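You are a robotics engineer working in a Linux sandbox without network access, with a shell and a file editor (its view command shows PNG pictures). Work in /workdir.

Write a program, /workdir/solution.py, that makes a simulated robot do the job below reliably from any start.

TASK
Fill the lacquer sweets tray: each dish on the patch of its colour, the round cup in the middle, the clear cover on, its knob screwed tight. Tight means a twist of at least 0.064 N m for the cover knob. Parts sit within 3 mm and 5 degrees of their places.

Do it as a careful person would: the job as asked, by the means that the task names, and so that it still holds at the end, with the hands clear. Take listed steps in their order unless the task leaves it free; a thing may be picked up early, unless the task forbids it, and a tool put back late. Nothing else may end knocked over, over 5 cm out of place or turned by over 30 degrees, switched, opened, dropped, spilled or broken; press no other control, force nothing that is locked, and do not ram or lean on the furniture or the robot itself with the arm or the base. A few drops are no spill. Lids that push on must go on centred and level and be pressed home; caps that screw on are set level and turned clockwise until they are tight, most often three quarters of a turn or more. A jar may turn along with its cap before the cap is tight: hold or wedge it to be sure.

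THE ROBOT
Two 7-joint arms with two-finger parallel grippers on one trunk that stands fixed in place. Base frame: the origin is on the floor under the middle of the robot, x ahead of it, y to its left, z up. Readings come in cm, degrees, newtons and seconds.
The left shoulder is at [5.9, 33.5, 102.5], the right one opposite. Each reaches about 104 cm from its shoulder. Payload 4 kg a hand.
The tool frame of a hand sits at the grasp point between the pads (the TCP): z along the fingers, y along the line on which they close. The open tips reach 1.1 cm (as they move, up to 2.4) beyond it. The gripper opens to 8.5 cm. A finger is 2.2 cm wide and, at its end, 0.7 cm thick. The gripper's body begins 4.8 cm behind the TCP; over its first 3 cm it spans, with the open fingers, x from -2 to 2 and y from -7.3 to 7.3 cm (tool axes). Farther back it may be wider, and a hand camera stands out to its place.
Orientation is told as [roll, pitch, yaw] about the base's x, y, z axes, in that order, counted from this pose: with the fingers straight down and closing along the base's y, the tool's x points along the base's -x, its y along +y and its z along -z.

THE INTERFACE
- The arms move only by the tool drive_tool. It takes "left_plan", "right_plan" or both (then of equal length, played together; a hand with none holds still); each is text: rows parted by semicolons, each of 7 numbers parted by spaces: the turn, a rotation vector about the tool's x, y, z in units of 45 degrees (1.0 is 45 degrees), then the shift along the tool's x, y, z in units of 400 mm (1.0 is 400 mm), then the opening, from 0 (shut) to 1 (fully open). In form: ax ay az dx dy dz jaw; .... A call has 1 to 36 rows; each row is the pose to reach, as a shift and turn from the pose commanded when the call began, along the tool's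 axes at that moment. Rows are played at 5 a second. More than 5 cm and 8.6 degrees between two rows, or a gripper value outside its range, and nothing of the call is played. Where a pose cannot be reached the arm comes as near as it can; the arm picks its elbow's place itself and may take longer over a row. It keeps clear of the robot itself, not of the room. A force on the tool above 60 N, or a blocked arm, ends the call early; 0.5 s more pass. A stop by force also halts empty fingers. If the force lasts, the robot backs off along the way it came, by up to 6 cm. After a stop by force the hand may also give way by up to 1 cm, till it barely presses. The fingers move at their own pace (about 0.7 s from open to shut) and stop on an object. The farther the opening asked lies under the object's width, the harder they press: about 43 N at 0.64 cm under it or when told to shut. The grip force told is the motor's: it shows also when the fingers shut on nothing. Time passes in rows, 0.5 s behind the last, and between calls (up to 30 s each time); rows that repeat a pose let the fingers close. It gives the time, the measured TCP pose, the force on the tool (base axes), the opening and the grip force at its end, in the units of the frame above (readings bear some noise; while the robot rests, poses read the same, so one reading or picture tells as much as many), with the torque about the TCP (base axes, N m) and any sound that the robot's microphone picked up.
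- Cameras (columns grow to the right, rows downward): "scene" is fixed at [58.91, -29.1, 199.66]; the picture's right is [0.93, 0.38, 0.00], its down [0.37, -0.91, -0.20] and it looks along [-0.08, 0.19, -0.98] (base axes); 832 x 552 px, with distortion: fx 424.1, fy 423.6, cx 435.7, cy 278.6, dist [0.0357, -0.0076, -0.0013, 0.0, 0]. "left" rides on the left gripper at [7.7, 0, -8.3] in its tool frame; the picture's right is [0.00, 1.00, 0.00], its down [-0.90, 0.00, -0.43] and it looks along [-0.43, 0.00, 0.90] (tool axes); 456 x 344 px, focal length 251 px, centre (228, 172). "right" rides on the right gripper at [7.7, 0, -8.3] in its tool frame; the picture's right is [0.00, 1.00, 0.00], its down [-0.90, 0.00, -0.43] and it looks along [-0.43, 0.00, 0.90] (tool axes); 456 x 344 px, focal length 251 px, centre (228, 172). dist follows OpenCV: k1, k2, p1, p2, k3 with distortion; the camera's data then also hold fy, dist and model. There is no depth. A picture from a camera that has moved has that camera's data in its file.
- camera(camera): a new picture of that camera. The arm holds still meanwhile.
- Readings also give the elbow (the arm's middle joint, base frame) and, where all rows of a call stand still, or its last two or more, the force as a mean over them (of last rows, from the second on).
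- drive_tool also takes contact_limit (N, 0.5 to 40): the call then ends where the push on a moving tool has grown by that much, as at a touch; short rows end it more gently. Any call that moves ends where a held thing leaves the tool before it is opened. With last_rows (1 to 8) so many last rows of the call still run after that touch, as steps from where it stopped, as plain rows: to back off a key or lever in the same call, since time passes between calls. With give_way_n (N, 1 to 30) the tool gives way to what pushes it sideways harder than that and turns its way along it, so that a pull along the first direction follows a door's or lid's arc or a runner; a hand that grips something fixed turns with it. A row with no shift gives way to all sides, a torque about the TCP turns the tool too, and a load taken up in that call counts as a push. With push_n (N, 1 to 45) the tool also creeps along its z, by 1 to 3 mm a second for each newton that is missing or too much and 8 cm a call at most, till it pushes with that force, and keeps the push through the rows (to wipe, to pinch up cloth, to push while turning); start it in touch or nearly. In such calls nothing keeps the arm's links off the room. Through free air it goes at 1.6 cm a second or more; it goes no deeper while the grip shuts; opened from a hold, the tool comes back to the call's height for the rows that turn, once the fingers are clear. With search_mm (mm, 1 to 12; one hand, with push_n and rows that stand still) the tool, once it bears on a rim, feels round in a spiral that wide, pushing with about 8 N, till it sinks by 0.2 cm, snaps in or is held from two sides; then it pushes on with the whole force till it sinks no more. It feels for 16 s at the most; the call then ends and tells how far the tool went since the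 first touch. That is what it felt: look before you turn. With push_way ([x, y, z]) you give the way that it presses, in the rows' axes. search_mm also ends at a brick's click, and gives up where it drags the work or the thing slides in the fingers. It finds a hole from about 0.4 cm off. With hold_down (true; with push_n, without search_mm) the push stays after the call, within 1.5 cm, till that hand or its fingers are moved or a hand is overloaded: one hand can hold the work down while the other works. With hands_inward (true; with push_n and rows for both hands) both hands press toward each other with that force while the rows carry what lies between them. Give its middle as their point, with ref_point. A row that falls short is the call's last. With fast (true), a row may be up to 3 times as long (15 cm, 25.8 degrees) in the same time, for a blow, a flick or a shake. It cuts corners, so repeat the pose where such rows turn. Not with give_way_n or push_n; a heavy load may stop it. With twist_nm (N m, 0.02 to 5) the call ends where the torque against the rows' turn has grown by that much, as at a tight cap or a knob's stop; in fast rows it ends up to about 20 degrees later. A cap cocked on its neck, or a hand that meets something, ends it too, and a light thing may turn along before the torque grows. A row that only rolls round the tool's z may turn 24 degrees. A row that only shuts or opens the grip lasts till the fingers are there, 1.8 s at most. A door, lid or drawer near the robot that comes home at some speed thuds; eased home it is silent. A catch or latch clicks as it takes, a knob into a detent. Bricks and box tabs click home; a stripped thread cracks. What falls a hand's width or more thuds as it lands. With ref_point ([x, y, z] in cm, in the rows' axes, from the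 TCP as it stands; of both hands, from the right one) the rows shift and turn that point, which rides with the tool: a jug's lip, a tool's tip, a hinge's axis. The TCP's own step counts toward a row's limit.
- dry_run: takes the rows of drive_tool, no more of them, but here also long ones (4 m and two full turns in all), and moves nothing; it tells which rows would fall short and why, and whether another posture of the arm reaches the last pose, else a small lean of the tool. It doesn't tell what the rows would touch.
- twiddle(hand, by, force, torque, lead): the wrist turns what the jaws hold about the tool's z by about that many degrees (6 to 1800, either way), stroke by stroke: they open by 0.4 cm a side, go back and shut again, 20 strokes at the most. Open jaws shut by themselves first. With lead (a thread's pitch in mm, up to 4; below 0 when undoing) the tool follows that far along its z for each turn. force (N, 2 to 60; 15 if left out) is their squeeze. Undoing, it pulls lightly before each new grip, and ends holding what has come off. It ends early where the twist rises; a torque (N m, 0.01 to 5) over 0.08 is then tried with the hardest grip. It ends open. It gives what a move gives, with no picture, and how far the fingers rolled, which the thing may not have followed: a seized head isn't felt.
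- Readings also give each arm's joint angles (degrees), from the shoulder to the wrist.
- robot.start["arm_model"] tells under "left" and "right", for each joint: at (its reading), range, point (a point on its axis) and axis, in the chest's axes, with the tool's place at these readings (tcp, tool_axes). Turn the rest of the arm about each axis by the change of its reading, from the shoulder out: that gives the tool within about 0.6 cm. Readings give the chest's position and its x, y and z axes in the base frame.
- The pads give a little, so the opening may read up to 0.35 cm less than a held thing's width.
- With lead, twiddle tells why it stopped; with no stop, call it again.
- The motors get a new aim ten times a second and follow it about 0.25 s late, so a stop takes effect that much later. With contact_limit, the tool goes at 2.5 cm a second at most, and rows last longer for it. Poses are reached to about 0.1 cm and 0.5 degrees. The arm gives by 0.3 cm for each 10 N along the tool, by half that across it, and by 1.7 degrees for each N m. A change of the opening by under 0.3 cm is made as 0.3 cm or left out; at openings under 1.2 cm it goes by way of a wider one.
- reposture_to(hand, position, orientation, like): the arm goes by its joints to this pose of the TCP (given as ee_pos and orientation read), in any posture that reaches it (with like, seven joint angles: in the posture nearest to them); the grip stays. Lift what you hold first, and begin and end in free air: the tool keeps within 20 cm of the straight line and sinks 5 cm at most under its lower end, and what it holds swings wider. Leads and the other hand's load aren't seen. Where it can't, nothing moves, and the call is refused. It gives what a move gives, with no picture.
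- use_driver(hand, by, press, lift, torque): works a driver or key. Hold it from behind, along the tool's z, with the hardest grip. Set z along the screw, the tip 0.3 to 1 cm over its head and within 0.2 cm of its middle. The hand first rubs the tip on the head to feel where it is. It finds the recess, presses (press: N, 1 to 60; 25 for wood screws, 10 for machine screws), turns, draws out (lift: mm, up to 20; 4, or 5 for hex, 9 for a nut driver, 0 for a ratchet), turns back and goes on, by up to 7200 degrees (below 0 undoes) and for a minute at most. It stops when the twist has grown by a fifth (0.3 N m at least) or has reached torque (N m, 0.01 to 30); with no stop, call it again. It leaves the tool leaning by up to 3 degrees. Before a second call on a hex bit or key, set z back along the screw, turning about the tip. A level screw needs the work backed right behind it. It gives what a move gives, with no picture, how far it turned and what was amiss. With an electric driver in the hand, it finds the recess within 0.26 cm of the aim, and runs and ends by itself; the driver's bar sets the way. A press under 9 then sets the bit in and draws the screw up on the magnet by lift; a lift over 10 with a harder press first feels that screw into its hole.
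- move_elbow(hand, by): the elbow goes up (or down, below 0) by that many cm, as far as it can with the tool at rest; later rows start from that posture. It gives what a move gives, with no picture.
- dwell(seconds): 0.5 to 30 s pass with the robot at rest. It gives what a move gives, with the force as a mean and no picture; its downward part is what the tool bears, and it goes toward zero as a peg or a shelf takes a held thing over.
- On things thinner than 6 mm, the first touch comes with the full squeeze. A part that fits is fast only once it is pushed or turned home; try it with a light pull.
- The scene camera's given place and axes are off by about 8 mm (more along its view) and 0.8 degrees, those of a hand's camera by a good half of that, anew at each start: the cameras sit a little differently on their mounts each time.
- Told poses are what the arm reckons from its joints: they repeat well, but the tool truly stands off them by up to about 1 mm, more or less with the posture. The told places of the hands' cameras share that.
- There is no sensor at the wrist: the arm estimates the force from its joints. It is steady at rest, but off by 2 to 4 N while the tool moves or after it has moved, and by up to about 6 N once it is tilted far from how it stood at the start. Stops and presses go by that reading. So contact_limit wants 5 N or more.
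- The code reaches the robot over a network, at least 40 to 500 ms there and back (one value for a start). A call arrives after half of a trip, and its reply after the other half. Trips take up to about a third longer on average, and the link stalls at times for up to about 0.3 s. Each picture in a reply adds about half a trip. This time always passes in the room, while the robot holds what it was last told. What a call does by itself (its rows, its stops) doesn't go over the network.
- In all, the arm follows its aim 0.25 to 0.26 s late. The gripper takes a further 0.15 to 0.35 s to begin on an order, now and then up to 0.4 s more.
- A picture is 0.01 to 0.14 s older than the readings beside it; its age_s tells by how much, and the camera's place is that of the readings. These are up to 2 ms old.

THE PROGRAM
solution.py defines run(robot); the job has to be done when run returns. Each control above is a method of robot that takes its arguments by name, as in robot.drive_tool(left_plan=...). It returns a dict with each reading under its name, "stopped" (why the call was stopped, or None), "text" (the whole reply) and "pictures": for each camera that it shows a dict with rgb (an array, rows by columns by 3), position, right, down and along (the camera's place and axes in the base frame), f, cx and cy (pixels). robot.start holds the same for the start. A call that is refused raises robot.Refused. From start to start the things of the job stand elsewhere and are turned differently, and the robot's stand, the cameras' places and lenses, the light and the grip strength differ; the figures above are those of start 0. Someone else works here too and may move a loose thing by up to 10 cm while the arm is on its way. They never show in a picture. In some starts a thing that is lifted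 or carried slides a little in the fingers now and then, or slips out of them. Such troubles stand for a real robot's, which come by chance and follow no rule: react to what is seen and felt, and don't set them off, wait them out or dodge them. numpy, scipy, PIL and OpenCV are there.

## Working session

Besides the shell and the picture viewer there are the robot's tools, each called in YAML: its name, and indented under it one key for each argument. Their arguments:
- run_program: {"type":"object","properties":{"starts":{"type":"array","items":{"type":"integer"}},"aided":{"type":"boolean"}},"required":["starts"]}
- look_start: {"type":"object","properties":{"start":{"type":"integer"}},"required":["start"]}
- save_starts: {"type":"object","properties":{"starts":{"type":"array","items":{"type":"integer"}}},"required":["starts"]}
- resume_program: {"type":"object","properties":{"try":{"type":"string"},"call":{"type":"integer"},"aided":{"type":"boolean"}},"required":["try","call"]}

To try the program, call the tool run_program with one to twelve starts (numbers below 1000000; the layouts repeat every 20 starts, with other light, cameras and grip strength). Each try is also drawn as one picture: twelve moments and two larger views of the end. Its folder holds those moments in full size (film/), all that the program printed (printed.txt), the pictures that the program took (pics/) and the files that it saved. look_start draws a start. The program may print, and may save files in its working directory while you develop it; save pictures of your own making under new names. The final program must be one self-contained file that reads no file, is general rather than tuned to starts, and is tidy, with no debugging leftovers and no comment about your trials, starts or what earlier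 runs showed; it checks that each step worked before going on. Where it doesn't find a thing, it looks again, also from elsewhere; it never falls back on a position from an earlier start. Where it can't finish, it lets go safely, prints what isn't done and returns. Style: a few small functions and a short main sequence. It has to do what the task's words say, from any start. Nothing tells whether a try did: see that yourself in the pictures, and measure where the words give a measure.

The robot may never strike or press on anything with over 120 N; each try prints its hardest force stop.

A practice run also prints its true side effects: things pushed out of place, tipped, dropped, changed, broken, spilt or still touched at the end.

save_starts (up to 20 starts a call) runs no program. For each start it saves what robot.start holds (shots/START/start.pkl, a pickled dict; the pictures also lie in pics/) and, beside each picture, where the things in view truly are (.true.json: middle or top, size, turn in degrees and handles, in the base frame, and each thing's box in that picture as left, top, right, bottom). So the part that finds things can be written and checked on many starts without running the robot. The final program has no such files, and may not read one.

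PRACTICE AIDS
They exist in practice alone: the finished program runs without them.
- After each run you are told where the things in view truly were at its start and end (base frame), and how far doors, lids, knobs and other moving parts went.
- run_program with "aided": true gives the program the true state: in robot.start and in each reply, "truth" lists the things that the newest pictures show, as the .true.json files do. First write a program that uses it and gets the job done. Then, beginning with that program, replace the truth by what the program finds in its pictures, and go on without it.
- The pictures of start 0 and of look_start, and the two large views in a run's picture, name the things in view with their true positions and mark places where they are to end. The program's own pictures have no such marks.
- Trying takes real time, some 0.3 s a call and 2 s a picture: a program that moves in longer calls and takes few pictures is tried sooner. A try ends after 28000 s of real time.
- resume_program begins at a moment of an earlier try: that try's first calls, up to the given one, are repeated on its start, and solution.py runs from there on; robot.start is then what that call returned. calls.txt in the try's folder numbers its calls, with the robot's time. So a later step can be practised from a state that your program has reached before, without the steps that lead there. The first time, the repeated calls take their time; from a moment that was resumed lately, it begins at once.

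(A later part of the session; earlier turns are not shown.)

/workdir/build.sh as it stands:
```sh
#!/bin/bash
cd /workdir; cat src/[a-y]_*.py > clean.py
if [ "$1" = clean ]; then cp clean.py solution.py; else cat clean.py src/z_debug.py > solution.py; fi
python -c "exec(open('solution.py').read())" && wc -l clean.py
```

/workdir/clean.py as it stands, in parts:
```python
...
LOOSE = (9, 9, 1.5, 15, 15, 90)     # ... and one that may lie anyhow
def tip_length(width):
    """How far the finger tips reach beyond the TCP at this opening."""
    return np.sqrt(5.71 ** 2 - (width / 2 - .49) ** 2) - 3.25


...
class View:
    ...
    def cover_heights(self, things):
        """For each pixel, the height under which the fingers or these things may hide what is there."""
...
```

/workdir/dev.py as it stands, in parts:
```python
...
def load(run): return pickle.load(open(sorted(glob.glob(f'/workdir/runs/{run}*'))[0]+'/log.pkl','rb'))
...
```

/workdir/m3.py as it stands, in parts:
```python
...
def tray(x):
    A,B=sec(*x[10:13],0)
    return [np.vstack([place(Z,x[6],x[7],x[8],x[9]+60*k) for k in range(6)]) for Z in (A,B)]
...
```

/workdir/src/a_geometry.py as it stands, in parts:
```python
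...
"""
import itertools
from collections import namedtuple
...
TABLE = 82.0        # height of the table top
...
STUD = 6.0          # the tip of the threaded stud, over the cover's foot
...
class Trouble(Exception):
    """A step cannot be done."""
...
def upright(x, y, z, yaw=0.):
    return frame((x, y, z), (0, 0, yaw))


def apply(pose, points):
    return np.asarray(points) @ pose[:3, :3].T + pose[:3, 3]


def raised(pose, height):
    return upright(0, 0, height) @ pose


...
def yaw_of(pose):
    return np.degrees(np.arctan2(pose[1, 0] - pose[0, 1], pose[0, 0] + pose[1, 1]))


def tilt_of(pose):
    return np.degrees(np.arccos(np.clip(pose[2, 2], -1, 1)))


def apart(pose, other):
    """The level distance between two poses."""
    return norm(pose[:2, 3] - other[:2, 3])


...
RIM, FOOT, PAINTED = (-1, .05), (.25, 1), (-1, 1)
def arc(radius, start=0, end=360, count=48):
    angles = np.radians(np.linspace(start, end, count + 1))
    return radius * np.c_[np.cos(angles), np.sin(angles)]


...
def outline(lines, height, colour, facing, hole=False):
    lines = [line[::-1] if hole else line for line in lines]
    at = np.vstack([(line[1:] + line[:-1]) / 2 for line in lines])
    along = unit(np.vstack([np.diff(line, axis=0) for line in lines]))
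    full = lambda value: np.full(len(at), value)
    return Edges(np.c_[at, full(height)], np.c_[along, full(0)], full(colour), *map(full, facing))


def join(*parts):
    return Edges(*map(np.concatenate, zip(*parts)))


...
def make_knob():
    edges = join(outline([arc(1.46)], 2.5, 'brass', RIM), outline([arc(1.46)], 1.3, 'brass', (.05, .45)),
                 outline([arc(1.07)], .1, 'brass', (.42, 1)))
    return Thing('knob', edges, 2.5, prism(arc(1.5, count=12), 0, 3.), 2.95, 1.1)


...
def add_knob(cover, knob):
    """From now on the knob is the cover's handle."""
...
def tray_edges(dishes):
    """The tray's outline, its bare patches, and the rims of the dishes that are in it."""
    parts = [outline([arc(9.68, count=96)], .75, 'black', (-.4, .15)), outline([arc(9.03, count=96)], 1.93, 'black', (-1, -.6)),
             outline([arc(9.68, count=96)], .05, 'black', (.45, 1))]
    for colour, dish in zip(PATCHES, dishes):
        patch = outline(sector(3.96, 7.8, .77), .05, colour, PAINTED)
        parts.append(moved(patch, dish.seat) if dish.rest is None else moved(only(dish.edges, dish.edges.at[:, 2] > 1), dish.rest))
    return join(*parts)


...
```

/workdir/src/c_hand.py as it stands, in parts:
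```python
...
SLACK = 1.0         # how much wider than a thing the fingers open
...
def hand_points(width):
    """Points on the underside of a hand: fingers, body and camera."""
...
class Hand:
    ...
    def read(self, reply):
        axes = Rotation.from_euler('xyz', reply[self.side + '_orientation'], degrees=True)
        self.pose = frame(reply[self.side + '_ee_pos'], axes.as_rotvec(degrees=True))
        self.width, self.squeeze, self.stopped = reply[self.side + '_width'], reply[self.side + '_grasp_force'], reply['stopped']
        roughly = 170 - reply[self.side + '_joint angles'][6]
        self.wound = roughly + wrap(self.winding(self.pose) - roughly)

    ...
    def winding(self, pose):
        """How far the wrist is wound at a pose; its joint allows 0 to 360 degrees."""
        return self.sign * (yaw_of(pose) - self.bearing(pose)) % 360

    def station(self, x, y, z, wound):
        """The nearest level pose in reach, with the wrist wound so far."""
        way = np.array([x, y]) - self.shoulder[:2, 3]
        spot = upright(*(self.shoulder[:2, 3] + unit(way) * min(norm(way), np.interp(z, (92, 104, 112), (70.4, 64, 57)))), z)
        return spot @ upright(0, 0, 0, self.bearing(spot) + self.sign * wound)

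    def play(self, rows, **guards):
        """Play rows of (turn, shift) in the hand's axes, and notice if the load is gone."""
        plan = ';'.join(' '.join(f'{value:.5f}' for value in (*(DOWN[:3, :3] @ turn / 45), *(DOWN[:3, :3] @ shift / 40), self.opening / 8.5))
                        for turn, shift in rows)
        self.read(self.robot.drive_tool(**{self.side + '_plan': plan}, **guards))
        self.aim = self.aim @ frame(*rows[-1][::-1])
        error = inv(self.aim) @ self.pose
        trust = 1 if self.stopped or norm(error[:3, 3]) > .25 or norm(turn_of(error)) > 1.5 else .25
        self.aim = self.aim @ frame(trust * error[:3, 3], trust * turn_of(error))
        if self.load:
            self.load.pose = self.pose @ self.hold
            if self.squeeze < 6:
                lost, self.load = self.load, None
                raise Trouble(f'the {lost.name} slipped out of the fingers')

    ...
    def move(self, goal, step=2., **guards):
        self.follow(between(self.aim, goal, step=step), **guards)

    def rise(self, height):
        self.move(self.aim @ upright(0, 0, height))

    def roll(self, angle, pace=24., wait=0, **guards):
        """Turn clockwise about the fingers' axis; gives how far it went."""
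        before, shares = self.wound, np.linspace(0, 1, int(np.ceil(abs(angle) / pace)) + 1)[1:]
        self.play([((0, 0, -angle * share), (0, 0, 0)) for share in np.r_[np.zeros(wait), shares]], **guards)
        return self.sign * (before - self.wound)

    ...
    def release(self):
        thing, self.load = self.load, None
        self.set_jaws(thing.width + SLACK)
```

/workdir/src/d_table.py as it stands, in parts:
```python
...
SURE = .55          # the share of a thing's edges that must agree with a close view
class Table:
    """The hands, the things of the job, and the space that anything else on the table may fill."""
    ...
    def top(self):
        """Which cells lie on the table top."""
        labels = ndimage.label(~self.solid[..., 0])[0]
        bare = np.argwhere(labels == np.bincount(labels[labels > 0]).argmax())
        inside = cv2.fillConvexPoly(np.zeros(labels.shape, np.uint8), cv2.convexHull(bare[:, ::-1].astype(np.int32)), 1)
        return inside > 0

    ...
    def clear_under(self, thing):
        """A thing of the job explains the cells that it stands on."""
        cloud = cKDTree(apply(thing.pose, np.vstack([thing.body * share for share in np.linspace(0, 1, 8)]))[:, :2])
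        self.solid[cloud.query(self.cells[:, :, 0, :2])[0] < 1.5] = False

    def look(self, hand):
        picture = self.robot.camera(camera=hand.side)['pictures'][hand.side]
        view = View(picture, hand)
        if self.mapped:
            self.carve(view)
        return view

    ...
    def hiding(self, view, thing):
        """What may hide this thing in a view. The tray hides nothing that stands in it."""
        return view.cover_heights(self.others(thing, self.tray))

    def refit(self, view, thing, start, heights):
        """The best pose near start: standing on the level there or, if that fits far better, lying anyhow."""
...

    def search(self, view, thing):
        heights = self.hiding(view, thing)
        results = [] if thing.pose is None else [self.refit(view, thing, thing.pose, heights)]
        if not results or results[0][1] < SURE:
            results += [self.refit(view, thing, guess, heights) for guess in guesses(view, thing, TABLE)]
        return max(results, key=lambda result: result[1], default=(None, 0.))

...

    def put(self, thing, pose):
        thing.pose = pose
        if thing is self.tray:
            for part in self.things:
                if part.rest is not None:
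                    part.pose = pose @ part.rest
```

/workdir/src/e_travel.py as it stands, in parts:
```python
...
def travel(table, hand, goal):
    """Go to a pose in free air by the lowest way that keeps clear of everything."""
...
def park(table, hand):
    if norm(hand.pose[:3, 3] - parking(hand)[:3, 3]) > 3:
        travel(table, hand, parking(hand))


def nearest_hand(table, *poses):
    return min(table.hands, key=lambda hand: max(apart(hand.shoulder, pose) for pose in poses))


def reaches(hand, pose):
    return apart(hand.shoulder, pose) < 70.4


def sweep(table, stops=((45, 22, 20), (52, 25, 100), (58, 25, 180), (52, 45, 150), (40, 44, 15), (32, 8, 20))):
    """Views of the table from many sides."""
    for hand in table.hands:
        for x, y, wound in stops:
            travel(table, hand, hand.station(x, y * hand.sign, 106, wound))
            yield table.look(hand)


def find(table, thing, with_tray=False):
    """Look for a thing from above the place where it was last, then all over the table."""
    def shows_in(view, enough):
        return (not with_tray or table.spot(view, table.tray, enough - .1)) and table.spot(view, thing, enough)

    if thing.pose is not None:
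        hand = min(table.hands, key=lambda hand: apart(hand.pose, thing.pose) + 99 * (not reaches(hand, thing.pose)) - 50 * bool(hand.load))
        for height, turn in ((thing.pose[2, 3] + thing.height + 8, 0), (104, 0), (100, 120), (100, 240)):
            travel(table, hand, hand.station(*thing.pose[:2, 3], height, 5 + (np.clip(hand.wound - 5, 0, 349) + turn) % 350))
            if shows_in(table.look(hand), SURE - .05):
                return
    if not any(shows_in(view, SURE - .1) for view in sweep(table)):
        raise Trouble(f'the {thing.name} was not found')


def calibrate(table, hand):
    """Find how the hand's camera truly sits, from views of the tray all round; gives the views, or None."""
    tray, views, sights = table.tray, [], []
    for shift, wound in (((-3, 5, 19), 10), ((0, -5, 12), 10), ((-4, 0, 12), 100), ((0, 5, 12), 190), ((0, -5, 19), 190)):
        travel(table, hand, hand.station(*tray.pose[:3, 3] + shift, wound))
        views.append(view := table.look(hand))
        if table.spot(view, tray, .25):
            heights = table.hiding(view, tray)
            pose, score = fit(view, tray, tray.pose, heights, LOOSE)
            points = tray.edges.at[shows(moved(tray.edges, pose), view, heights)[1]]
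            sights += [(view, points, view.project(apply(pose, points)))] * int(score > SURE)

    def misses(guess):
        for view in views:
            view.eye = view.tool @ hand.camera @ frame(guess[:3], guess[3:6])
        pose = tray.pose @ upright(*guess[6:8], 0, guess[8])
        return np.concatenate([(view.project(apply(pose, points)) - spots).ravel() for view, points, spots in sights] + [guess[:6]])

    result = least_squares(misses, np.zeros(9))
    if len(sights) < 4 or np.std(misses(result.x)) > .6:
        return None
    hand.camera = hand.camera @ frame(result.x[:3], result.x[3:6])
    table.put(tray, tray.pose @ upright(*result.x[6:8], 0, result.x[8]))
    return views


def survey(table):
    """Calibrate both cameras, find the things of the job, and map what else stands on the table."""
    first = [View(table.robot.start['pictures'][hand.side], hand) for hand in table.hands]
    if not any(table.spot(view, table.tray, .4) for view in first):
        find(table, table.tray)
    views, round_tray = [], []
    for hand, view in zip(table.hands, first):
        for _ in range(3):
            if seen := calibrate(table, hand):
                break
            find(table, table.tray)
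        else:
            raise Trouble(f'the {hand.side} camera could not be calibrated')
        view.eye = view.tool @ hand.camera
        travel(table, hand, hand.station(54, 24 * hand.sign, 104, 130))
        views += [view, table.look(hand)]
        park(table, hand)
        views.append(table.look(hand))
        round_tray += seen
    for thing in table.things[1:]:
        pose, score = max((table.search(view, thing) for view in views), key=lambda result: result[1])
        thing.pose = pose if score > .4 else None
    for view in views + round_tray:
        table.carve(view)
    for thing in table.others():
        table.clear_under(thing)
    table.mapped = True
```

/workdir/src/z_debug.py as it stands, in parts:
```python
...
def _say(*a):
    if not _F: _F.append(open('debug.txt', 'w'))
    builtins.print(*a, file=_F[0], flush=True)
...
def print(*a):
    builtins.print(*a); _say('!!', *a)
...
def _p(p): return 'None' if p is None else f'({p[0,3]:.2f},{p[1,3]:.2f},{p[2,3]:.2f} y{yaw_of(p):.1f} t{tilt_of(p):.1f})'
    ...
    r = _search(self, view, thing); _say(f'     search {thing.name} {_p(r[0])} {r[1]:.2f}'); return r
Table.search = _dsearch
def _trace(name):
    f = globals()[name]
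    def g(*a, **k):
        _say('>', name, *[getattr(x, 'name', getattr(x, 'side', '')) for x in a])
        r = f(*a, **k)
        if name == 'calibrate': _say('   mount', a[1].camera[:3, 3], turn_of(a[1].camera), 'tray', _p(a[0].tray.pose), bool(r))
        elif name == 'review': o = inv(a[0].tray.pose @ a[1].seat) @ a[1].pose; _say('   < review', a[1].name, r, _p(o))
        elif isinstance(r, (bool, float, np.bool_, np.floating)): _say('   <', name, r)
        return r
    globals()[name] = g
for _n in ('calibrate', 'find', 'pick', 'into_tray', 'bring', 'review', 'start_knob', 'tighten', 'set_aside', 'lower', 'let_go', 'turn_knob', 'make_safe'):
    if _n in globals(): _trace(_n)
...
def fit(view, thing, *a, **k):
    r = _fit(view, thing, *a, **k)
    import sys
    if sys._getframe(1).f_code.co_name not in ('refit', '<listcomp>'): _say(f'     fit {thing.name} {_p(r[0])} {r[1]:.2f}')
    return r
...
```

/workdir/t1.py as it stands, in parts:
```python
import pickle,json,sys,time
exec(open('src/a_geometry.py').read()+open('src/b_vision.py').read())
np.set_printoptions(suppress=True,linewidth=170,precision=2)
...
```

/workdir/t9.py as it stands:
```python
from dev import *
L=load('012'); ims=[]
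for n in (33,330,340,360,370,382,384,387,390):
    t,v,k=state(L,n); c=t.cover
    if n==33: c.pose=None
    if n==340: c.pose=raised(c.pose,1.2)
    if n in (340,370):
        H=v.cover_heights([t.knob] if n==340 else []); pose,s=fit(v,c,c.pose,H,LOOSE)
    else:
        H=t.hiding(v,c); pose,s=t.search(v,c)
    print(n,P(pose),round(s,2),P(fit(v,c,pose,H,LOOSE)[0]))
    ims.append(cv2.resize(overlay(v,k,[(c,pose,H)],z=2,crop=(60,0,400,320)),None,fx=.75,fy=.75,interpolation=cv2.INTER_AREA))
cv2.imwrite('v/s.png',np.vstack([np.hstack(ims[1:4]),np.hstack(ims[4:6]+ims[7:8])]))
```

```bash
cd /workdir; python - <<'EOF'
s=open('src/a_geometry.py').read()
s=s.replace("""    edges = join(outline([arc(1.46)], 2.5, 'brass', RIM), outline([arc(1.46)], 1.3, 'brass', (.05, .45)),
                 outline([arc(1.07)], .1, 'brass', (.42, 1)))""","""    edges = join(outline([arc(1.52)], 2.58, 'brass', RIM), outline([arc(1.48)], 1.45, 'brass', (.05, .35)),
                 outline([arc(1.11)], .1, 'brass', (.42, 1)))""")
s=s.replace("outline([arc(9.03, count=96)], 1.93, 'black', (-1, -.6))","outline([arc(9., count=96)], 1.93, 'black', (-1, -.6))")
open('src/a_geometry.py','w').write(s)

s=open('src/c_hand.py').read()
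s=s.replace("""        self.read(self.robot.drive_tool(**{self.side + '_plan': plan}, **guards))
""","""        try:
            self.read(self.robot.drive_tool(**{self.side + '_plan': plan}, **guards))
        except self.robot.Refused as refusal:
            raise Trouble(f'a move was refused: {refusal}')
""")
s=s.replace("np.linspace(0, 1, int(np.ceil(abs(angle) / pace)) + 1)[1:]","np.linspace(0, 1, int(abs(angle) / pace) + 2)[1:]")
open('src/c_hand.py','w').write(s)

s=open('src/d_table.py').read()
s=s.replace("""    def put(self, thing, pose):""","""    def seated(self, view, thing):
        \"\"\"Whether a view shows a thing on its seat in the tray; if so, that is noted.\"\"\"
        seat = self.tray.pose @ thing.seat
        pose, score = self.refit(view, thing, seat, self.hiding(view, thing))
        off = inv(seat) @ pose
        if score < SURE - .05 or norm(off[:3, 3]) > .28 or tilt_of(off) > 2.5 or abs(yaw_of(off)) > 4:
            return False
        thing.pose, thing.rest = pose, thing.seat @ off
        return True

    def put(self, thing, pose):""")
open('src/d_table.py','w').write(s)

s=open('src/e_travel.py').read()
old=s[s.index("def find("):s.index("def calibrate")]
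new='''def overhead(table, thing):
    """Views from above the place where a thing was last."""
    if thing.pose is not None:
        hand = min(table.hands, key=lambda hand: apart(hand.pose, thing.pose) + 99 * (not reaches(hand, thing.pose)) - 50 * bool(hand.load))
        for height, turn in ((99, 0), (104, 0), (100, 120), (100, 120)):
            travel(table, hand, hand.station(*thing.pose[:2, 3], height, 5 + (np.clip(hand.wound - 5, 0, 349) + turn) % 350))
            yield table.look(hand)


def find(table, thing):
    """Look for a thing where it was last, then all over the table."""
    if not any(table.spot(view, thing, SURE - .05) for view in itertools.chain(overhead(table, thing), sweep(table))):
        raise Trouble(f'the {thing.name} was not found')


def review(table, *things):
    """Look whether these things sit on their seats in the tray."""
    for view in overhead(table, table.tray):
        if table.spot(view, table.tray, SURE - .1):
            things = [thing for thing in things if not table.seated(view, thing)]
            if not things:
                return True
    for thing in things:
        thing.rest = None
    return False


'''
s=s.replace(old,new)
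s=s.replace("""    table.mapped = True""","""    table.mapped = True
    for thing in table.things:
        if thing.pose is None:
            find(table, thing)
            table.clear_under(thing)""")
open('src/e_travel.py','w').write(s)

s=open('src/d_table.py').read()
s=s.replace("""    def search(self, view, thing):
        heights = self.hiding(view, thing)
""","""    def search(self, view, thing):
        self.tray.edges, heights = tray_edges(self.dishes), self.hiding(view, thing)
""")
open('src/d_table.py','w').write(s)
EOF
cat > src/f_job.py <<'EOF'


# ---------------------------------------------------------------- picking and placing

def best_grip(table, hand, thing, goal):
    """The grip, in the thing's frame, that leaves the hand most room and keeps the wrist off its limits."""
    obstacles, points = table.obstacles(thing), hand_points(thing.width + SLACK)

    def cost(grip):
        windings = [hand.winding(pose @ grip) for pose in ([thing.pose] if thing.is_round else [thing.pose, goal])]
        crowding = np.exp(-1.5 * obstacles.query(apply(thing.pose @ grip, points))[0]).sum()
        return crowding + .3 * sum(abs(wound - 180) > 170 for wound in windings) + abs(windings[0] - hand.wound) / 5000

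    turns = range(0, 360, 15) if thing.is_round else (90, 270)
    return min((upright(0, 0, thing.grip + tip_length(thing.width), turn) for turn in turns), key=cost)


def reach_for(table, hand, thing, goal=None):
    """Bring the open fingers round a thing, after a last look from just above it."""
    hand.opening, over = thing.width + SLACK, upright(0, 0, thing.height - thing.grip + 1.5)
    for _ in range(5):
        if not reaches(hand, thing.pose):
            break
        grip, expected = best_grip(table, hand, thing, goal), thing.pose
        travel(table, hand, expected @ over @ grip)
        if not table.spot(table.look(hand), thing):
            find(table, thing)
        elif norm(apply(expected, thing.body) - apply(thing.pose, thing.body), axis=1).max() < .8:
            hand.move(thing.pose @ over @ grip)
            hand.move(thing.pose @ grip, step=.3, contact_limit=7)
            if (inv(thing.pose @ grip) @ hand.pose)[2, 3] < .3:
                return
            hand.rise(over[2, 3])
    raise Trouble(f'the fingers did not get round the {thing.name}')


def pick(table, hand, thing, goal=None):
    reach_for(table, hand, thing, goal)
    hand.grip(thing)
    thing.rest = None
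    hand.rise(1.5)


def look_in_hand(table, hand):
    """Take a view and measure in it how the load sits in the fingers."""
    view, thing = table.look(hand), hand.load
    for reach in (.5, 1.2):
        pose, score = fit(view, thing, thing.pose, view.cover_heights([]), LOOSE, reach)
        if score > SURE:
            thing.pose, hand.hold = pose, inv(hand.pose) @ pose
            break
    return view


def carry_over(table, hand, goal, height, wound=None):
    """Carry the load to a height over its goal. A round load may arrive turned any way."""
    if not reaches(hand, goal):
        raise Trouble(f'the place for the {hand.load.name} is out of reach')
    pose = raised(goal, height) @ inv(hand.hold)
    if hand.load.is_round:
        pose = hand.station(*pose[:3, 3], wound or np.clip(hand.wound, 20, 340))
    travel(table, hand, pose)


def lower(hand, goal, height=-.5):
    """Line the load up over its goal and lower it to a height, or till it bears; gives the height that it came to."""
    if hand.load.is_round:
        goal = goal @ upright(0, 0, 0, yaw_of(inv(goal) @ hand.load.pose))
    hand.move(raised(goal, hand.load.pose[2, 3] - goal[2, 3]) @ inv(hand.hold))
    hand.move(raised(goal, height) @ inv(hand.hold), .3 if height > 0 else .12, contact_limit=6)
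    return hand.load.pose[2, 3] - goal[2, 3]


def set_on(table, hand, base, seat, heights, wound=None):
    """Lower the load to its seat on a base, with a look at both from each of these heights; whether it got there."""
    carry_over(table, hand, base.pose @ seat, heights[0], wound)
    for looked_before, height in enumerate((*heights[1:], -.5)):
        expected = base.pose
        if not table.spot(look_in_hand(table, hand), base, SURE - .1) and not looked_before:
            find(table, base)
            return False
        if apart(expected, base.pose) > (.4 if looked_before else 1):
            return False
        above = lower(hand, base.pose @ seat, height)
    return abs(above) < .25


def let_go(hand):
    hand.release()
    hand.rise(5)


def set_aside(table, hand, *others):
    """Stand the load on the nearest free spot of the table that these hands reach too."""
    cells, thing = table.cells[:, :, 1], hand.load
    room = np.minimum(table.obstacles(thing).query(cells)[0], ndimage.distance_transform_edt(table.top())) - thing.radius
    merit = np.minimum(room, 4) - .03 * norm(cells - hand.pose[:3, 3], axis=2)
    for each in (hand, *others):
        merit -= np.maximum(norm(cells[..., :2] - each.shoulder[:2, 3], axis=2) - 67, 0) * 9
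    spot = upright(*cells.reshape(-1, 3)[merit.argmax(), :2], TABLE, yaw_of(thing.pose))
    carry_over(table, hand, spot, 4)
    look_in_hand(table, hand)
    lower(hand, spot)
    let_go(hand)


def fetch(table, thing, goal):
    """Pick a thing up with a hand that reaches its goal, by way of a free spot if need be; gives that hand."""
    hand = nearest_hand(table, thing.pose, goal)
    if not (reaches(hand, thing.pose) and reaches(hand, goal)):
        first, hand = nearest_hand(table, thing.pose), nearest_hand(table, goal)
        pick(table, first, thing, thing.pose)
        set_aside(table, first, hand)
    pick(table, hand, thing, goal)
    return hand


def bring(table, thing):
    """Take a thing to its seat in the tray. A finger needs the cup's place to set a dish down."""
    if apart(thing.pose, table.tray.pose @ thing.seat) < .5 and review(table, thing):
        return
    if thing in table.dishes and table.cup.rest is not None:
        set_aside(table, fetch(table, table.cup, table.cup.pose))
    hand = fetch(table, thing, table.tray.pose @ thing.seat)
    if not any(set_on(table, hand, table.tray, thing.seat, (4, 1.6)) for _ in range(5)):
        raise Trouble(f'the {thing.name} does not go down on its seat')
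    let_go(hand)
    if not review(table, thing):
        raise Trouble(f'the {thing.name} is off its seat')


# ---------------------------------------------------------------- the knob

def turn_knob(hand, angle, pace, push):
    """Turn the knob clockwise under a push that holds the cover still; gives the angle at which it resisted, or None."""
    turned = hand.roll(angle, pace, wait=3, push_n=push, twist_nm=.2)
    return turned if hand.stopped and 'torque' in hand.stopped else None


def lifts_cover(table, hand):
    """Raise the knob a little, see whether the cover comes with it, and lower it again."""
    cover, down = table.cover, hand.pose
    hand.rise(1.7)
    view = table.look(hand)
    pose, score = fit(view, cover, raised(cover.pose, .6), table.hiding(view, cover), LOOSE, .9)
    if score < SURE or pose[2, 3] < cover.pose[2, 3] + .6:
        return False
    hand.move(raised(down, -.3), .15, contact_limit=6)
    return True


def start_knob(table, knob):
    """Set the knob on the cover's stud and turn it till its thread has taken."""
    hand = fetch(table, knob, table.cover.pose)
    for _ in range(5):
        if set_on(table, hand, table.cover, upright(0, 0, STUD - .18), (3,), 180 + 155 * hand.sign):
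            turn_knob(hand, 300, 10, 8)
            if lifts_cover(table, hand):
                let_go(hand)
                table.things.remove(knob)
                return add_knob(table.cover, knob)
    raise Trouble('the knob does not take the thread')


def regrip(hand, cover):
    """Wind the wrist back, by whole flutes of the knob, and take it anew."""
    axis = (*hand.pose[:2, 3], cover.pose[2, 3] + cover.grip + tip_length(cover.width))
    if hand.load:
        hand.release()
    hand.roll(-30 * round(((180 - hand.wound) * hand.sign + 150) / 30))
    hand.move(upright(*axis, yaw_of(hand.pose)))
    hand.grip(cover)


def screw(table, cover, strokes=3):
    """Turn the knob for so many strokes, or till it has twice resisted at the same place; gives whether it has."""
    hand, stops = nearest_hand(table, cover.pose), 0
    reach_for(table, hand, cover)
    for stroke in range(strokes):
        regrip(hand, cover)
        turned = turn_knob(hand, *((60, 2) if stops else (300, 12)), push=14 if stroke < 6 else 24)
        stops = 0 if turned is None else stops + 1 if turned < 20 else 1
        if stops == 2:
            break
    let_go(hand)
    return stops == 2


def tighten(table, cover):
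    if not review(table, cover):
        bring(table, cover)
    if not screw(table, cover, 12):
        raise Trouble('the knob does not come tight')
    if not review(table, cover):
        raise Trouble('the cover has come off its seat')


# ---------------------------------------------------------------- the job

def make_safe(table):
    """Put down whatever is held and lift the hands clear."""
    for hand in table.hands:
        if hand.load:
            set_aside(table, hand)
        elif hand.pose[2, 3] < TABLE + 12:
            hand.rise(5)


def attempt(table, step, thing):
    """Do a step, and after any trouble look for the thing and begin the step anew."""
    for again in range(5):
        try:
            if again:
                make_safe(table)
                find(table, thing)
            return step(table, thing)
        except Trouble as trouble:
            print('Trouble:', trouble)
    raise Trouble(f'gave up on the {thing.name}')


def fill(table):
    """Bring the dishes and then the cup, till all are seen on their seats together."""
    parts = sorted(table.dishes, key=lambda dish: dish.pose[1, 3]) + [table.cup]
    for _ in range(3):
        for part in parts:
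            if part.rest is None:
                attempt(table, bring, part)
        if review(table, *parts):
            return
    raise Trouble('the tray does not stay filled')


def withdraw(table):
    for _ in range(3):
        with contextlib.suppress(Trouble):
            make_safe(table)
            return [park(table, hand) for hand in table.hands]


def run(robot):
    table = Table(robot)
    try:
        survey(table)
        fill(table)
        attempt(table, start_knob, table.knob)
        attempt(table, screw, table.cover)
        fill(table)
        attempt(table, bring, table.cover)
        attempt(table, tighten, table.cover)
        print('Done: the tray is filled and covered, and the knob is tight.')
    except Trouble as trouble:
        missing = [thing.name for thing in (*table.dishes, table.cup, table.cover) if thing.rest is None]
        print(f'Not done, {trouble}. Not in place: {", ".join(missing) or "nothing"}. The knob is not known to be tight.')
    withdraw(table)
EOF
sed -i 's/^import itertools/import contextlib\nimport itertools/' src/a_geometry.py
python - <<'EOF'
s=open('/workdir/src/z_debug.py').read()
s=s.replace("""        elif name == 'review': o = inv(a[0].tray.pose @ a[1].seat) @ a[1].pose; _say('   < review', a[1].name, r, _p(o))""","""        elif name == 'review': _say('   < review', r, *[x.name[:3] + _p(inv(a[0].tray.pose @ x.seat) @ x.pose) for x in a[1:]])""")
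s=s.replace("('calibrate', 'find', 'pick', 'into_tray', 'bring', 'review', 'start_knob', 'tighten', 'set_aside', 'lower', 'let_go', 'turn_knob', 'make_safe')","('calibrate', 'find', 'pick', 'set_on', 'bring', 'review', 'start_knob', 'screw', 'lifts_cover', 'tighten', 'set_aside', 'lower', 'let_go', 'turn_knob', 'make_safe')")
s=s.replace("Table.search = _dsearch","""Table.search = _dsearch
_refit = Table.refit
def _drefit(self, view, thing, *a):
    import sys
    r = _refit(self, view, thing, *a)
    if sys._getframe(1).f_code.co_name == 'seated': _say(f'     seated? {thing.name} {_p(inv(self.tray.pose @ thing.seat) @ r[0])} {r[1]:.2f}')
    return r
Table.refit = _drefit""")
s=s.replace("""_say('>', name, *[getattr(x, 'name', getattr(x, 'side', '')) for x in a])""","""_say('>', name, *[getattr(x, 'name', getattr(x, 'side', '')) for x in a if not isinstance(x, np.ndarray)])""")
open('/workdir/src/z_debug.py','w').write(s)
EOF
./build.sh; python t9.py
```

```text
953 clean.py
33 (44.13,-36.59,82.00 y0.0 t0.0) 0.83 (44.12,-36.59,82.01 y0.0 t0.1)
330 (44.30,-36.72,82.00 y0.0 t0.0) 0.97 (44.30,-36.72,81.95 y0.0 t0.2)
340 (44.42,-36.78,83.25 y0.0 t0.8) 0.97 (44.42,-36.78,83.25 y-0.0 t0.8)
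360 (44.42,-36.92,82.00 y-179.9 t0.0) 0.96 (44.42,-36.92,81.97 y-179.9 t0.1)
370 (46.02,6.87,86.69 y-129.6 t0.3) 0.87 (46.02,6.87,86.68 y-129.6 t0.3)
382 (45.92,6.94,82.80 y-129.5 t0.0) 0.69 (45.91,6.88,82.71 y-129.5 t0.8)
384 (45.92,6.92,82.80 y-129.5 t0.0) 0.75 (45.93,6.86,82.72 y-129.5 t0.9)
387 (45.91,7.03,82.80 y-129.5 t0.0) 0.81 (45.91,7.04,82.78 y-129.5 t0.2)
390 (45.90,6.93,82.80 y-129.5 t0.0) 0.67 (45.90,6.89,82.73 y-129.5 t0.5)
```

```bash
cd /workdir; python - <<'EOF'
s=open('src/f_job.py').read()
s=s.replace('''with a look at both from each of these heights; whether it got there."""''','''with a look at both from each of these heights; gives by how much it missed."""''')
s=s.replace("""            find(table, base)
            return False
        if apart(expected, base.pose) > (.4 if looked_before else 1):
            return False
        above = lower(hand, base.pose @ seat, height)
    return abs(above) < .25""","""            find(table, base)
            return np.inf
        if apart(expected, base.pose) > (.4 if looked_before else 1):
            return np.inf
        above = lower(hand, base.pose @ seat, height)
    return abs(above)""")
s=s.replace("set_on(table, hand, table.tray, thing.seat, (4, 1.6)) for","set_on(table, hand, table.tray, thing.seat, (4, 1.6)) < .25 for")
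s=s.replace("(3,), 180 + 155 * hand.sign):","(3,), 180 + 155 * hand.sign) < .6:")
open('src/f_job.py','w').write(s)
EOF
./build.sh
```

```text
953 clean.py
```

run_program:
  starts: [21,24]

```text
start 21: the program ran to its end; ended at 720 s after 360 calls; force stops 0; side effects: none; picture: runs/014_start21/film.png
truly, at the start (base frame, cm): lacquer sweets tray middle [46.0, 6.8, 83.0], turned -88.0 degrees; red sweets dish middle [48.4, 25.6, 83.5], turned -85.0 degrees; yellow sweets dish middle [40.8, 39.7, 83.5], turned 34.0 degrees; green sweets dish middle [50.5, -9.5, 83.5], turned -73.0 degrees; pink sweets dish middle [37.8, 24.5, 83.5], turned 91.0 degrees; blue sweets dish middle [60.7, 32.0, 83.5], turned 0.0 degrees; purple sweets dish middle [39.4, -12.5, 83.5], turned -105.0 degrees; round sweets cup middle [51.6, -20.2, 84.2], turned 159.0 degrees; clear tray cover middle [44.3, -36.8, 85.0], turned 10.0 degrees; cover knob middle [37.8, -20.8, 83.5], turned -152.0 degrees; pestle middle [63.0, 20.0, 90.0], turned -90.0 degrees; juice glass middle [65.0, 42.0, 86.0], turned -82.0 degrees; mint bunch middle [67.3, -12.0, 83.6], turned -90.0 degrees; tea cup middle [63.0, 50.0, 84.1], turned -86.0 degrees; perilla bunch middle [67.3, -18.5, 83.6], turned -90.0 degrees; stone mortar middle [68.0, 8.0, 86.3], turned -90.0 degrees
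truly, at the end (base frame, cm): lacquer sweets tray middle [46.0, 7.1, 83.0], turned -92.0 degrees; red sweets dish middle [51.6, 6.9, 84.3], turned -91.0 degrees; yellow sweets dish middle [49.0, 12.0, 84.3], turned -32.0 degrees; green sweets dish middle [43.4, 12.2, 84.3], turned 28.0 degrees; pink sweets dish middle [40.3, 7.4, 84.3], turned 88.0 degrees; blue sweets dish middle [43.0, 2.3, 84.3], turned 148.0 degrees; purple sweets dish middle [48.7, 2.1, 84.3], turned -152.0 degrees; round sweets cup middle [46.0, 7.2, 85.0], turned -174.0 degrees; clear tray cover middle [46.2, 7.1, 85.8], turned 71.0 degrees; cover knob middle [46.2, 7.1, 89.6], turned -120.0 degrees; lime middle [63.0, -42.0, 84.0], turned -80.0 degrees; juice glass middle [65.0, 42.0, 86.0], turned -82.0 degrees; tea cup middle [63.0, 50.0, 84.1], turned -86.0 degrees; tea cup middle [63.0, 57.0, 84.1], turned -98.0 degrees; sponge middle [65.0, -33.0, 83.6]; pestle middle [63.0, 20.0, 90.0], turned -90.0 degrees
truly, parts that move: citrus press ram slides from 0 (shut) to 70 (open) mm: 0 at the start, 0 to 0 on the way, 0 at the end
Trouble: the knob does not come tight
Done: the tray is filled and covered, and the knob is tight.

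start 24: the program ran to its end; ended at 1296 s after 549 calls; force stops 0; side effects: none; picture: runs/014_start24/film.png
truly, at the start (base frame, cm): lacquer sweets tray middle [60.7, 12.6, 83.0], turned -89.0 degrees; red sweets dish middle [68.0, 28.5, 83.5], turned -2.0 degrees; yellow sweets dish middle [54.4, 44.2, 83.5], turned 65.0 degrees; green sweets dish middle [69.2, -3.5, 83.5], turned 180.0 degrees; pink sweets dish middle [55.5, 29.5, 83.5], turned 33.0 degrees; blue sweets dish middle [68.8, 41.5, 83.5], turned 131.0 degrees; purple sweets dish middle [54.0, -5.1, 83.5], turned -111.0 degrees; round sweets cup middle [66.9, -12.0, 84.2], turned 136.0 degrees; clear tray cover middle [57.6, -35.0, 85.0], turned 131.0 degrees; cover knob middle [58.2, -14.7, 83.5], turned -75.0 degrees; lime middle [78.0, -37.0, 84.0], turned -80.0 degrees; pestle middle [78.0, 25.0, 90.0], turned -90.0 degrees
truly, at the end (base frame, cm): lacquer sweets tray middle [61.1, 12.6, 83.0], turned -86.0 degrees; red sweets dish middle [66.7, 12.9, 84.3], turned -87.0 degrees; yellow sweets dish middle [63.6, 17.7, 84.3], turned -26.0 degrees; green sweets dish middle [58.0, 17.2, 84.3], turned 34.0 degrees; pink sweets dish middle [55.4, 12.2, 84.3], turned 93.0 degrees; blue sweets dish middle [58.7, 7.4, 84.3], turned 154.0 degrees; purple sweets dish middle [64.3, 7.8, 84.3], turned -146.0 degrees; round sweets cup middle [61.1, 12.5, 85.0], turned 158.0 degrees; clear tray cover middle [57.6, -35.0, 85.0], turned 131.0 degrees; cover knob middle [52.4, -22.3, 83.4], turned 63.0 degrees
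truly, parts that move: citrus press ram slides from 0 (shut) to 70 (open) mm: 0 at the start, 0 to 0 on the way, 0 at the end
Trouble: the fingers did not get round the yellow dish
Trouble: the red dish slipped out of the fingers
Trouble: the knob slipped out of the fingers
Trouble: the fingers did not get round the knob
Trouble: the fingers did not get round the knob
Trouble: the fingers did not get round the knob
Trouble: the fingers did not get round the knob
Not done, gave up on the knob. Not in place: cover. The knob is not known to be tight.
```

View /workdir/runs/014_start21/film.png

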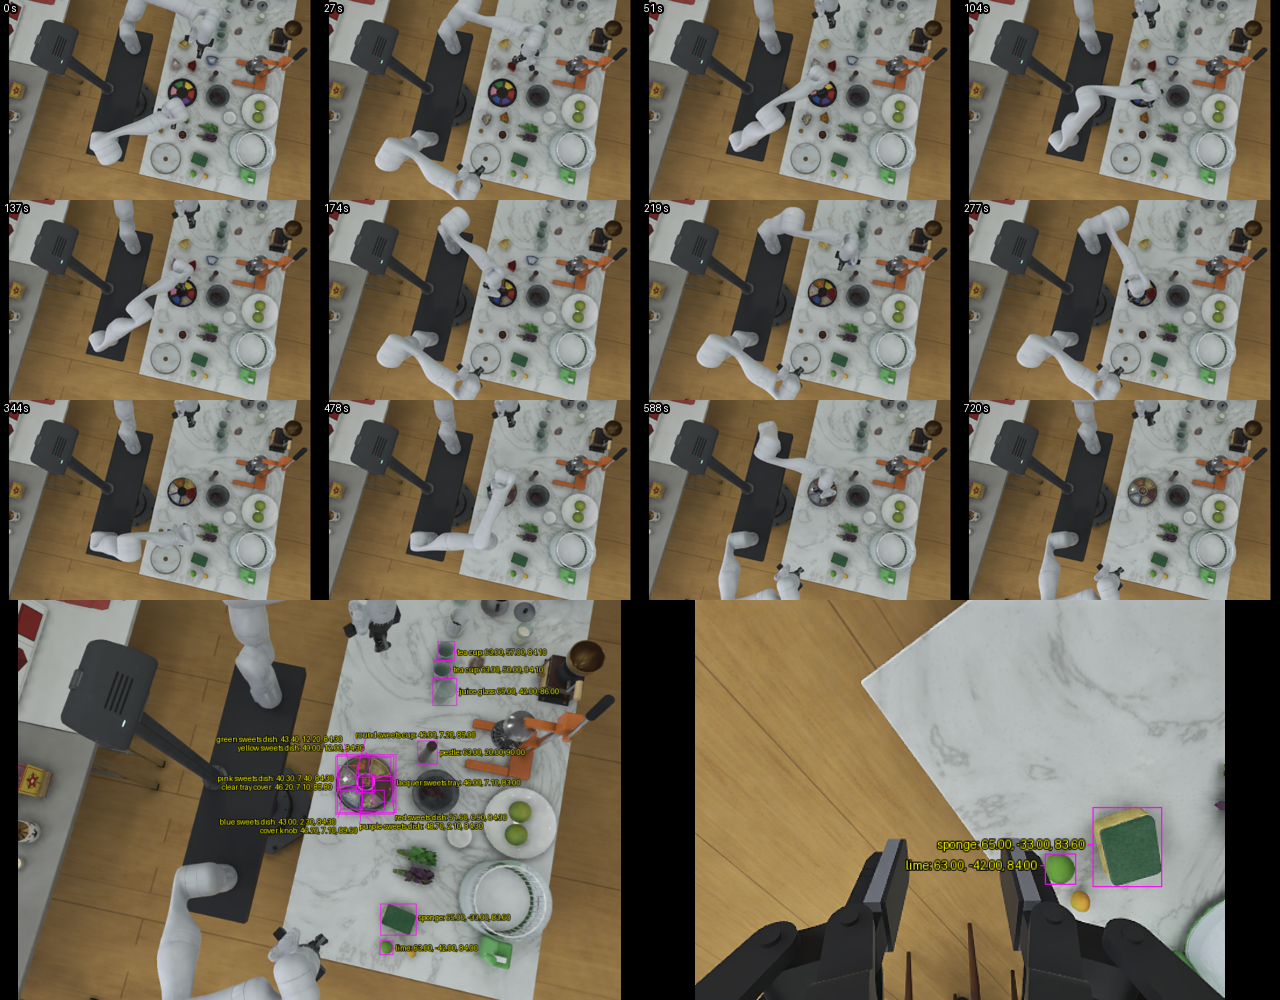

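```bash
cd /workdir; grep -nE "^> (bring|start_knob|tighten|screw)|< lower|< review|hold|search tray|!!|seated" runs/014_start21/debug.txt | sed -n 12,110p | cut -c1-170
```

```text
114:> bring  purple dish
129:     hold (0.04,0.06,-3.57 y89.9 t0.0) -> (0.09,-0.01,-3.65 y89.4 t0.9) [-0.66  0.56 -0.44]
130:     search tray (46.02,6.75,82.00 y1.3 t0.0) 1.00
134:   < lower 1.6052454902184081
137:     hold (0.09,-0.01,-3.65 y89.4 t0.9) -> (0.02,-0.03,-3.60 y89.4 t0.8) [0.49 0.24 0.02]
138:     search tray (45.99,6.77,82.00 y1.4 t0.0) 0.89
142:   < lower 0.025070469581677912
150:     search tray (45.98,6.77,82.00 y1.4 t0.0) 1.00
151:     seated? purple dish (-0.02,0.00,0.00 y-0.7 t0.0) 0.76
152:   < review True pur(-0.02,0.00,0.00 y-0.7 t0.0)
153:> bring  green dish
169:     hold (-0.01,0.02,-3.56 y89.8 t0.0) -> (0.05,0.01,-3.63 y89.7 t0.7) [-0.64  0.27 -0.16]
170:     search tray (45.94,6.77,82.00 y1.3 t0.0) 0.93
174:   < lower 1.6065107201337412
177:     hold (0.05,0.01,-3.63 y89.7 t0.7) -> (0.04,0.00,-3.63 y89.4 t1.0) [-0.16  0.4  -0.24]
178:     search tray (45.93,6.74,82.00 y1.2 t0.0) 0.79
182:   < lower -0.025034785441278018
190:     search tray (45.99,6.77,82.00 y1.4 t0.0) 1.00
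191:     seated? green dish (0.01,-0.10,0.00 y-0.7 t0.0) 0.90
192:   < review True gre(0.01,-0.10,0.00 y-0.7 t0.0)
193:> bring  pink dish
210:     hold (0.03,-0.01,-3.60 y90.0 t0.3) -> (0.07,-0.02,-3.68 y88.8 t1.1) [-0.77  0.97 -1.24]
211:     search tray (46.05,6.70,82.00 y1.3 t0.0) 0.93
215:   < lower 1.5629044020848823
218:     hold (0.07,-0.02,-3.68 y88.8 t1.1) -> (0.04,-0.02,-3.64 y88.8 t0.8) [ 0.3  -0.14  0.03]
219:     search tray (46.04,6.71,82.00 y1.3 t0.0) 0.82
223:   < lower 0.01063603399576607
231:     search tray (46.05,6.74,82.00 y1.5 t0.0) 0.98
232:     seated? pink dish (-0.04,0.00,0.00 y0.2 t0.0) 0.75
233:   < review True pin(-0.04,0.00,0.00 y0.2 t0.0)
234:> bring  red dish
248:     hold (-0.04,-0.06,-3.53 y-90.2 t0.3) -> (0.04,-0.01,-3.64 y-89.8 t0.4) [0.32 0.13 0.36]
249:     search tray (46.07,6.73,82.00 y1.5 t0.0) 0.86
253:   < lower 1.5902986076178536
256:     hold (0.04,-0.01,-3.64 y-89.8 t0.4) -> (0.12,-0.01,-3.69 y-89.6 t1.3) [0.84 0.66 0.2 ]
257:     search tray (46.07,6.72,82.00 y1.6 t0.0) 0.75
261:   < lower -0.08408312095802728
269:     search tray (46.02,6.74,82.00 y1.5 t0.0) 0.96
270:     seated? red dish (-0.07,-0.06,0.00 y0.8 t0.0) 0.98
271:   < review True red(-0.07,-0.06,0.00 y0.8 t0.0)
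272:> bring  blue dish
291:     hold (0.03,-0.01,-3.58 y-90.0 t0.2) -> (0.69,-0.06,-4.12 y-88.5 t6.7) [6.17 2.7  1.47]
292:     search tray (46.05,6.76,82.00 y1.8 t0.0) 0.82
296:   < lower 1.5833406038969997
299:     hold (0.69,-0.06,-4.12 y-88.5 t6.7) -> (1.03,-0.07,-4.32 y-87.3 t11.0) [3.97 1.9  1.22]
300:     search tray (45.98,6.70,82.00 y1.7 t0.0) 0.73
304:   < lower -0.31884207286611854
312:     hold (1.03,-0.07,-4.32 y-87.3 t11.0) -> (0.18,-0.01,-3.74 y-89.7 t1.6) [-8.72 -3.71 -2.36]
313:     search tray (45.94,6.79,82.00 y1.0 t0.0) 0.73
317:   < lower 1.5066209187791202
320:     hold (0.18,-0.01,-3.74 y-89.7 t1.6) -> (0.92,-0.13,-4.27 y-87.0 t9.1) [7.47 1.18 2.67]
321:     search tray (45.87,6.86,82.00 y0.3 t0.0) 0.47
325:   < lower -0.29793381655761664
333:     hold (0.92,-0.13,-4.27 y-87.0 t9.1) -> (0.14,-0.02,-3.71 y-89.8 t0.9) [-8.03 -1.63 -2.79]
334:     search tray (45.83,6.98,82.00 y-0.5 t0.0) 0.72
338:   < lower 1.575411041857265
341:     hold (0.14,-0.02,-3.71 y-89.8 t0.9) -> (1.05,-0.09,-4.32 y-86.5 t11.3) [9.84 3.38 3.26]
342:     search tray (45.75,7.02,82.00 y-1.0 t0.0) 0.50
346:   < lower -0.32215642440782233
354:     hold (1.05,-0.09,-4.32 y-86.5 t11.3) -> (0.14,-0.01,-3.71 y-89.7 t1.0) [-9.81 -3.21 -3.2 ]
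355:     search tray (45.70,7.18,82.00 y-1.6 t0.0) 0.53
359:   < lower 1.5719856743940142
362:     hold (0.14,-0.01,-3.71 y-89.7 t1.0) -> (0.11,-0.00,-3.68 y-89.7 t0.9) [-0.06  0.02  0.08]
363:     search tray (45.67,7.13,82.00 y-1.8 t0.0) 0.56
367:   < lower -0.06347199663149183
375:     search tray (45.74,7.21,82.00 y-1.9 t0.0) 0.81
376:     seated? blue dish (-0.00,-0.01,0.00 y0.6 t0.0) 0.93
377:   < review True blu(-0.00,-0.01,0.00 y0.6 t0.0)
378:> bring  yellow dish
394:     hold (0.04,0.07,-3.60 y-90.0 t0.1) -> (0.10,0.00,-3.70 y-89.3 t0.9) [0.57 0.56 0.67]
395:     search tray (45.79,7.22,82.00 y-1.9 t0.0) 0.69
399:   < lower 1.5808068756900013
402:     hold (0.10,0.00,-3.70 y-89.3 t0.9) -> (0.09,0.01,-3.68 y-89.3 t0.8) [-0.02 -0.09  0.04]
403:     search tray (45.79,7.22,82.00 y-1.7 t0.0) 0.42
407:   < lower -0.036719841062648584
415:     search tray (45.74,7.20,82.00 y-1.8 t0.0) 0.85
416:     seated? yellow dish (-0.01,-0.02,0.00 y-0.6 t0.0) 1.00
417:   < review True yel(-0.01,-0.02,0.00 y-0.6 t0.0)
418:> bring  cup
435:     hold (0.05,-0.03,-5.16 y0.4 t0.1) -> (0.06,0.02,-5.19 y0.4 t0.3) [ 0.06 -0.14  0.  ]
436:     search tray (45.66,7.19,82.00 y-2.2 t0.0) 0.61
440:   < lower 1.6226340991918988
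443:     hold (0.06,0.02,-5.19 y0.4 t0.3) -> (0.08,0.01,-5.19 y0.4 t0.4) [-0.11 -0.19 -0.  ]
444:     search tray (45.65,7.23,82.00 y-2.0 t0.0) 0.75
448:   < lower -0.03413673429464836
456:     search tray (45.67,7.22,82.00 y-1.9 t0.0) 0.82
457:     seated? cup (0.01,0.02,0.00 y0.0 t0.0) 1.00
458:   < review True cup(0.01,0.02,0.00 y0.0 t0.0)
462:     search tray (45.68,7.23,82.00 y-1.9 t0.0) 0.85
463:     seated? purple dish (0.01,0.01,0.00 y0.1 t0.0) 0.94
464:     seated? green dish (-0.02,-0.05,0.00 y-0.1 t0.0) 0.96
465:     seated? pink dish (0.01,-0.06,0.00 y-0.4 t0.0) 0.97
466:     seated? red dish (-0.08,-0.03,0.00 y0.7 t0.0) 0.91
467:     seated? blue dish (0.02,-0.00,0.00 y0.1 t0.0) 0.91
468:     seated? yellow dish (0.00,-0.04,0.00 y-0.2 t0.0) 0.98
469:     seated? cup (0.01,0.01,0.00 y-0.0 t0.0) 1.00
470:   < review True pur(0.01,0.01,0.00 y0.1 t0.0) gre(-0.02,-0.05,0.00 y-0.1 t0.0) pin(0.01,-0.06,0.00 y-0.4 t0.0) red(-0.08,-0.03,0.00 y0.7 t0.0) blu(0.02,-0.00,0.00 y0
471:> start_knob  knob
485:     hold (-0.01,-0.06,-3.53 y0.0 t0.1) -> (0.04,-0.02,-3.56 y-0.0 t1.7) [-1.02  1.47  0.  ]
```

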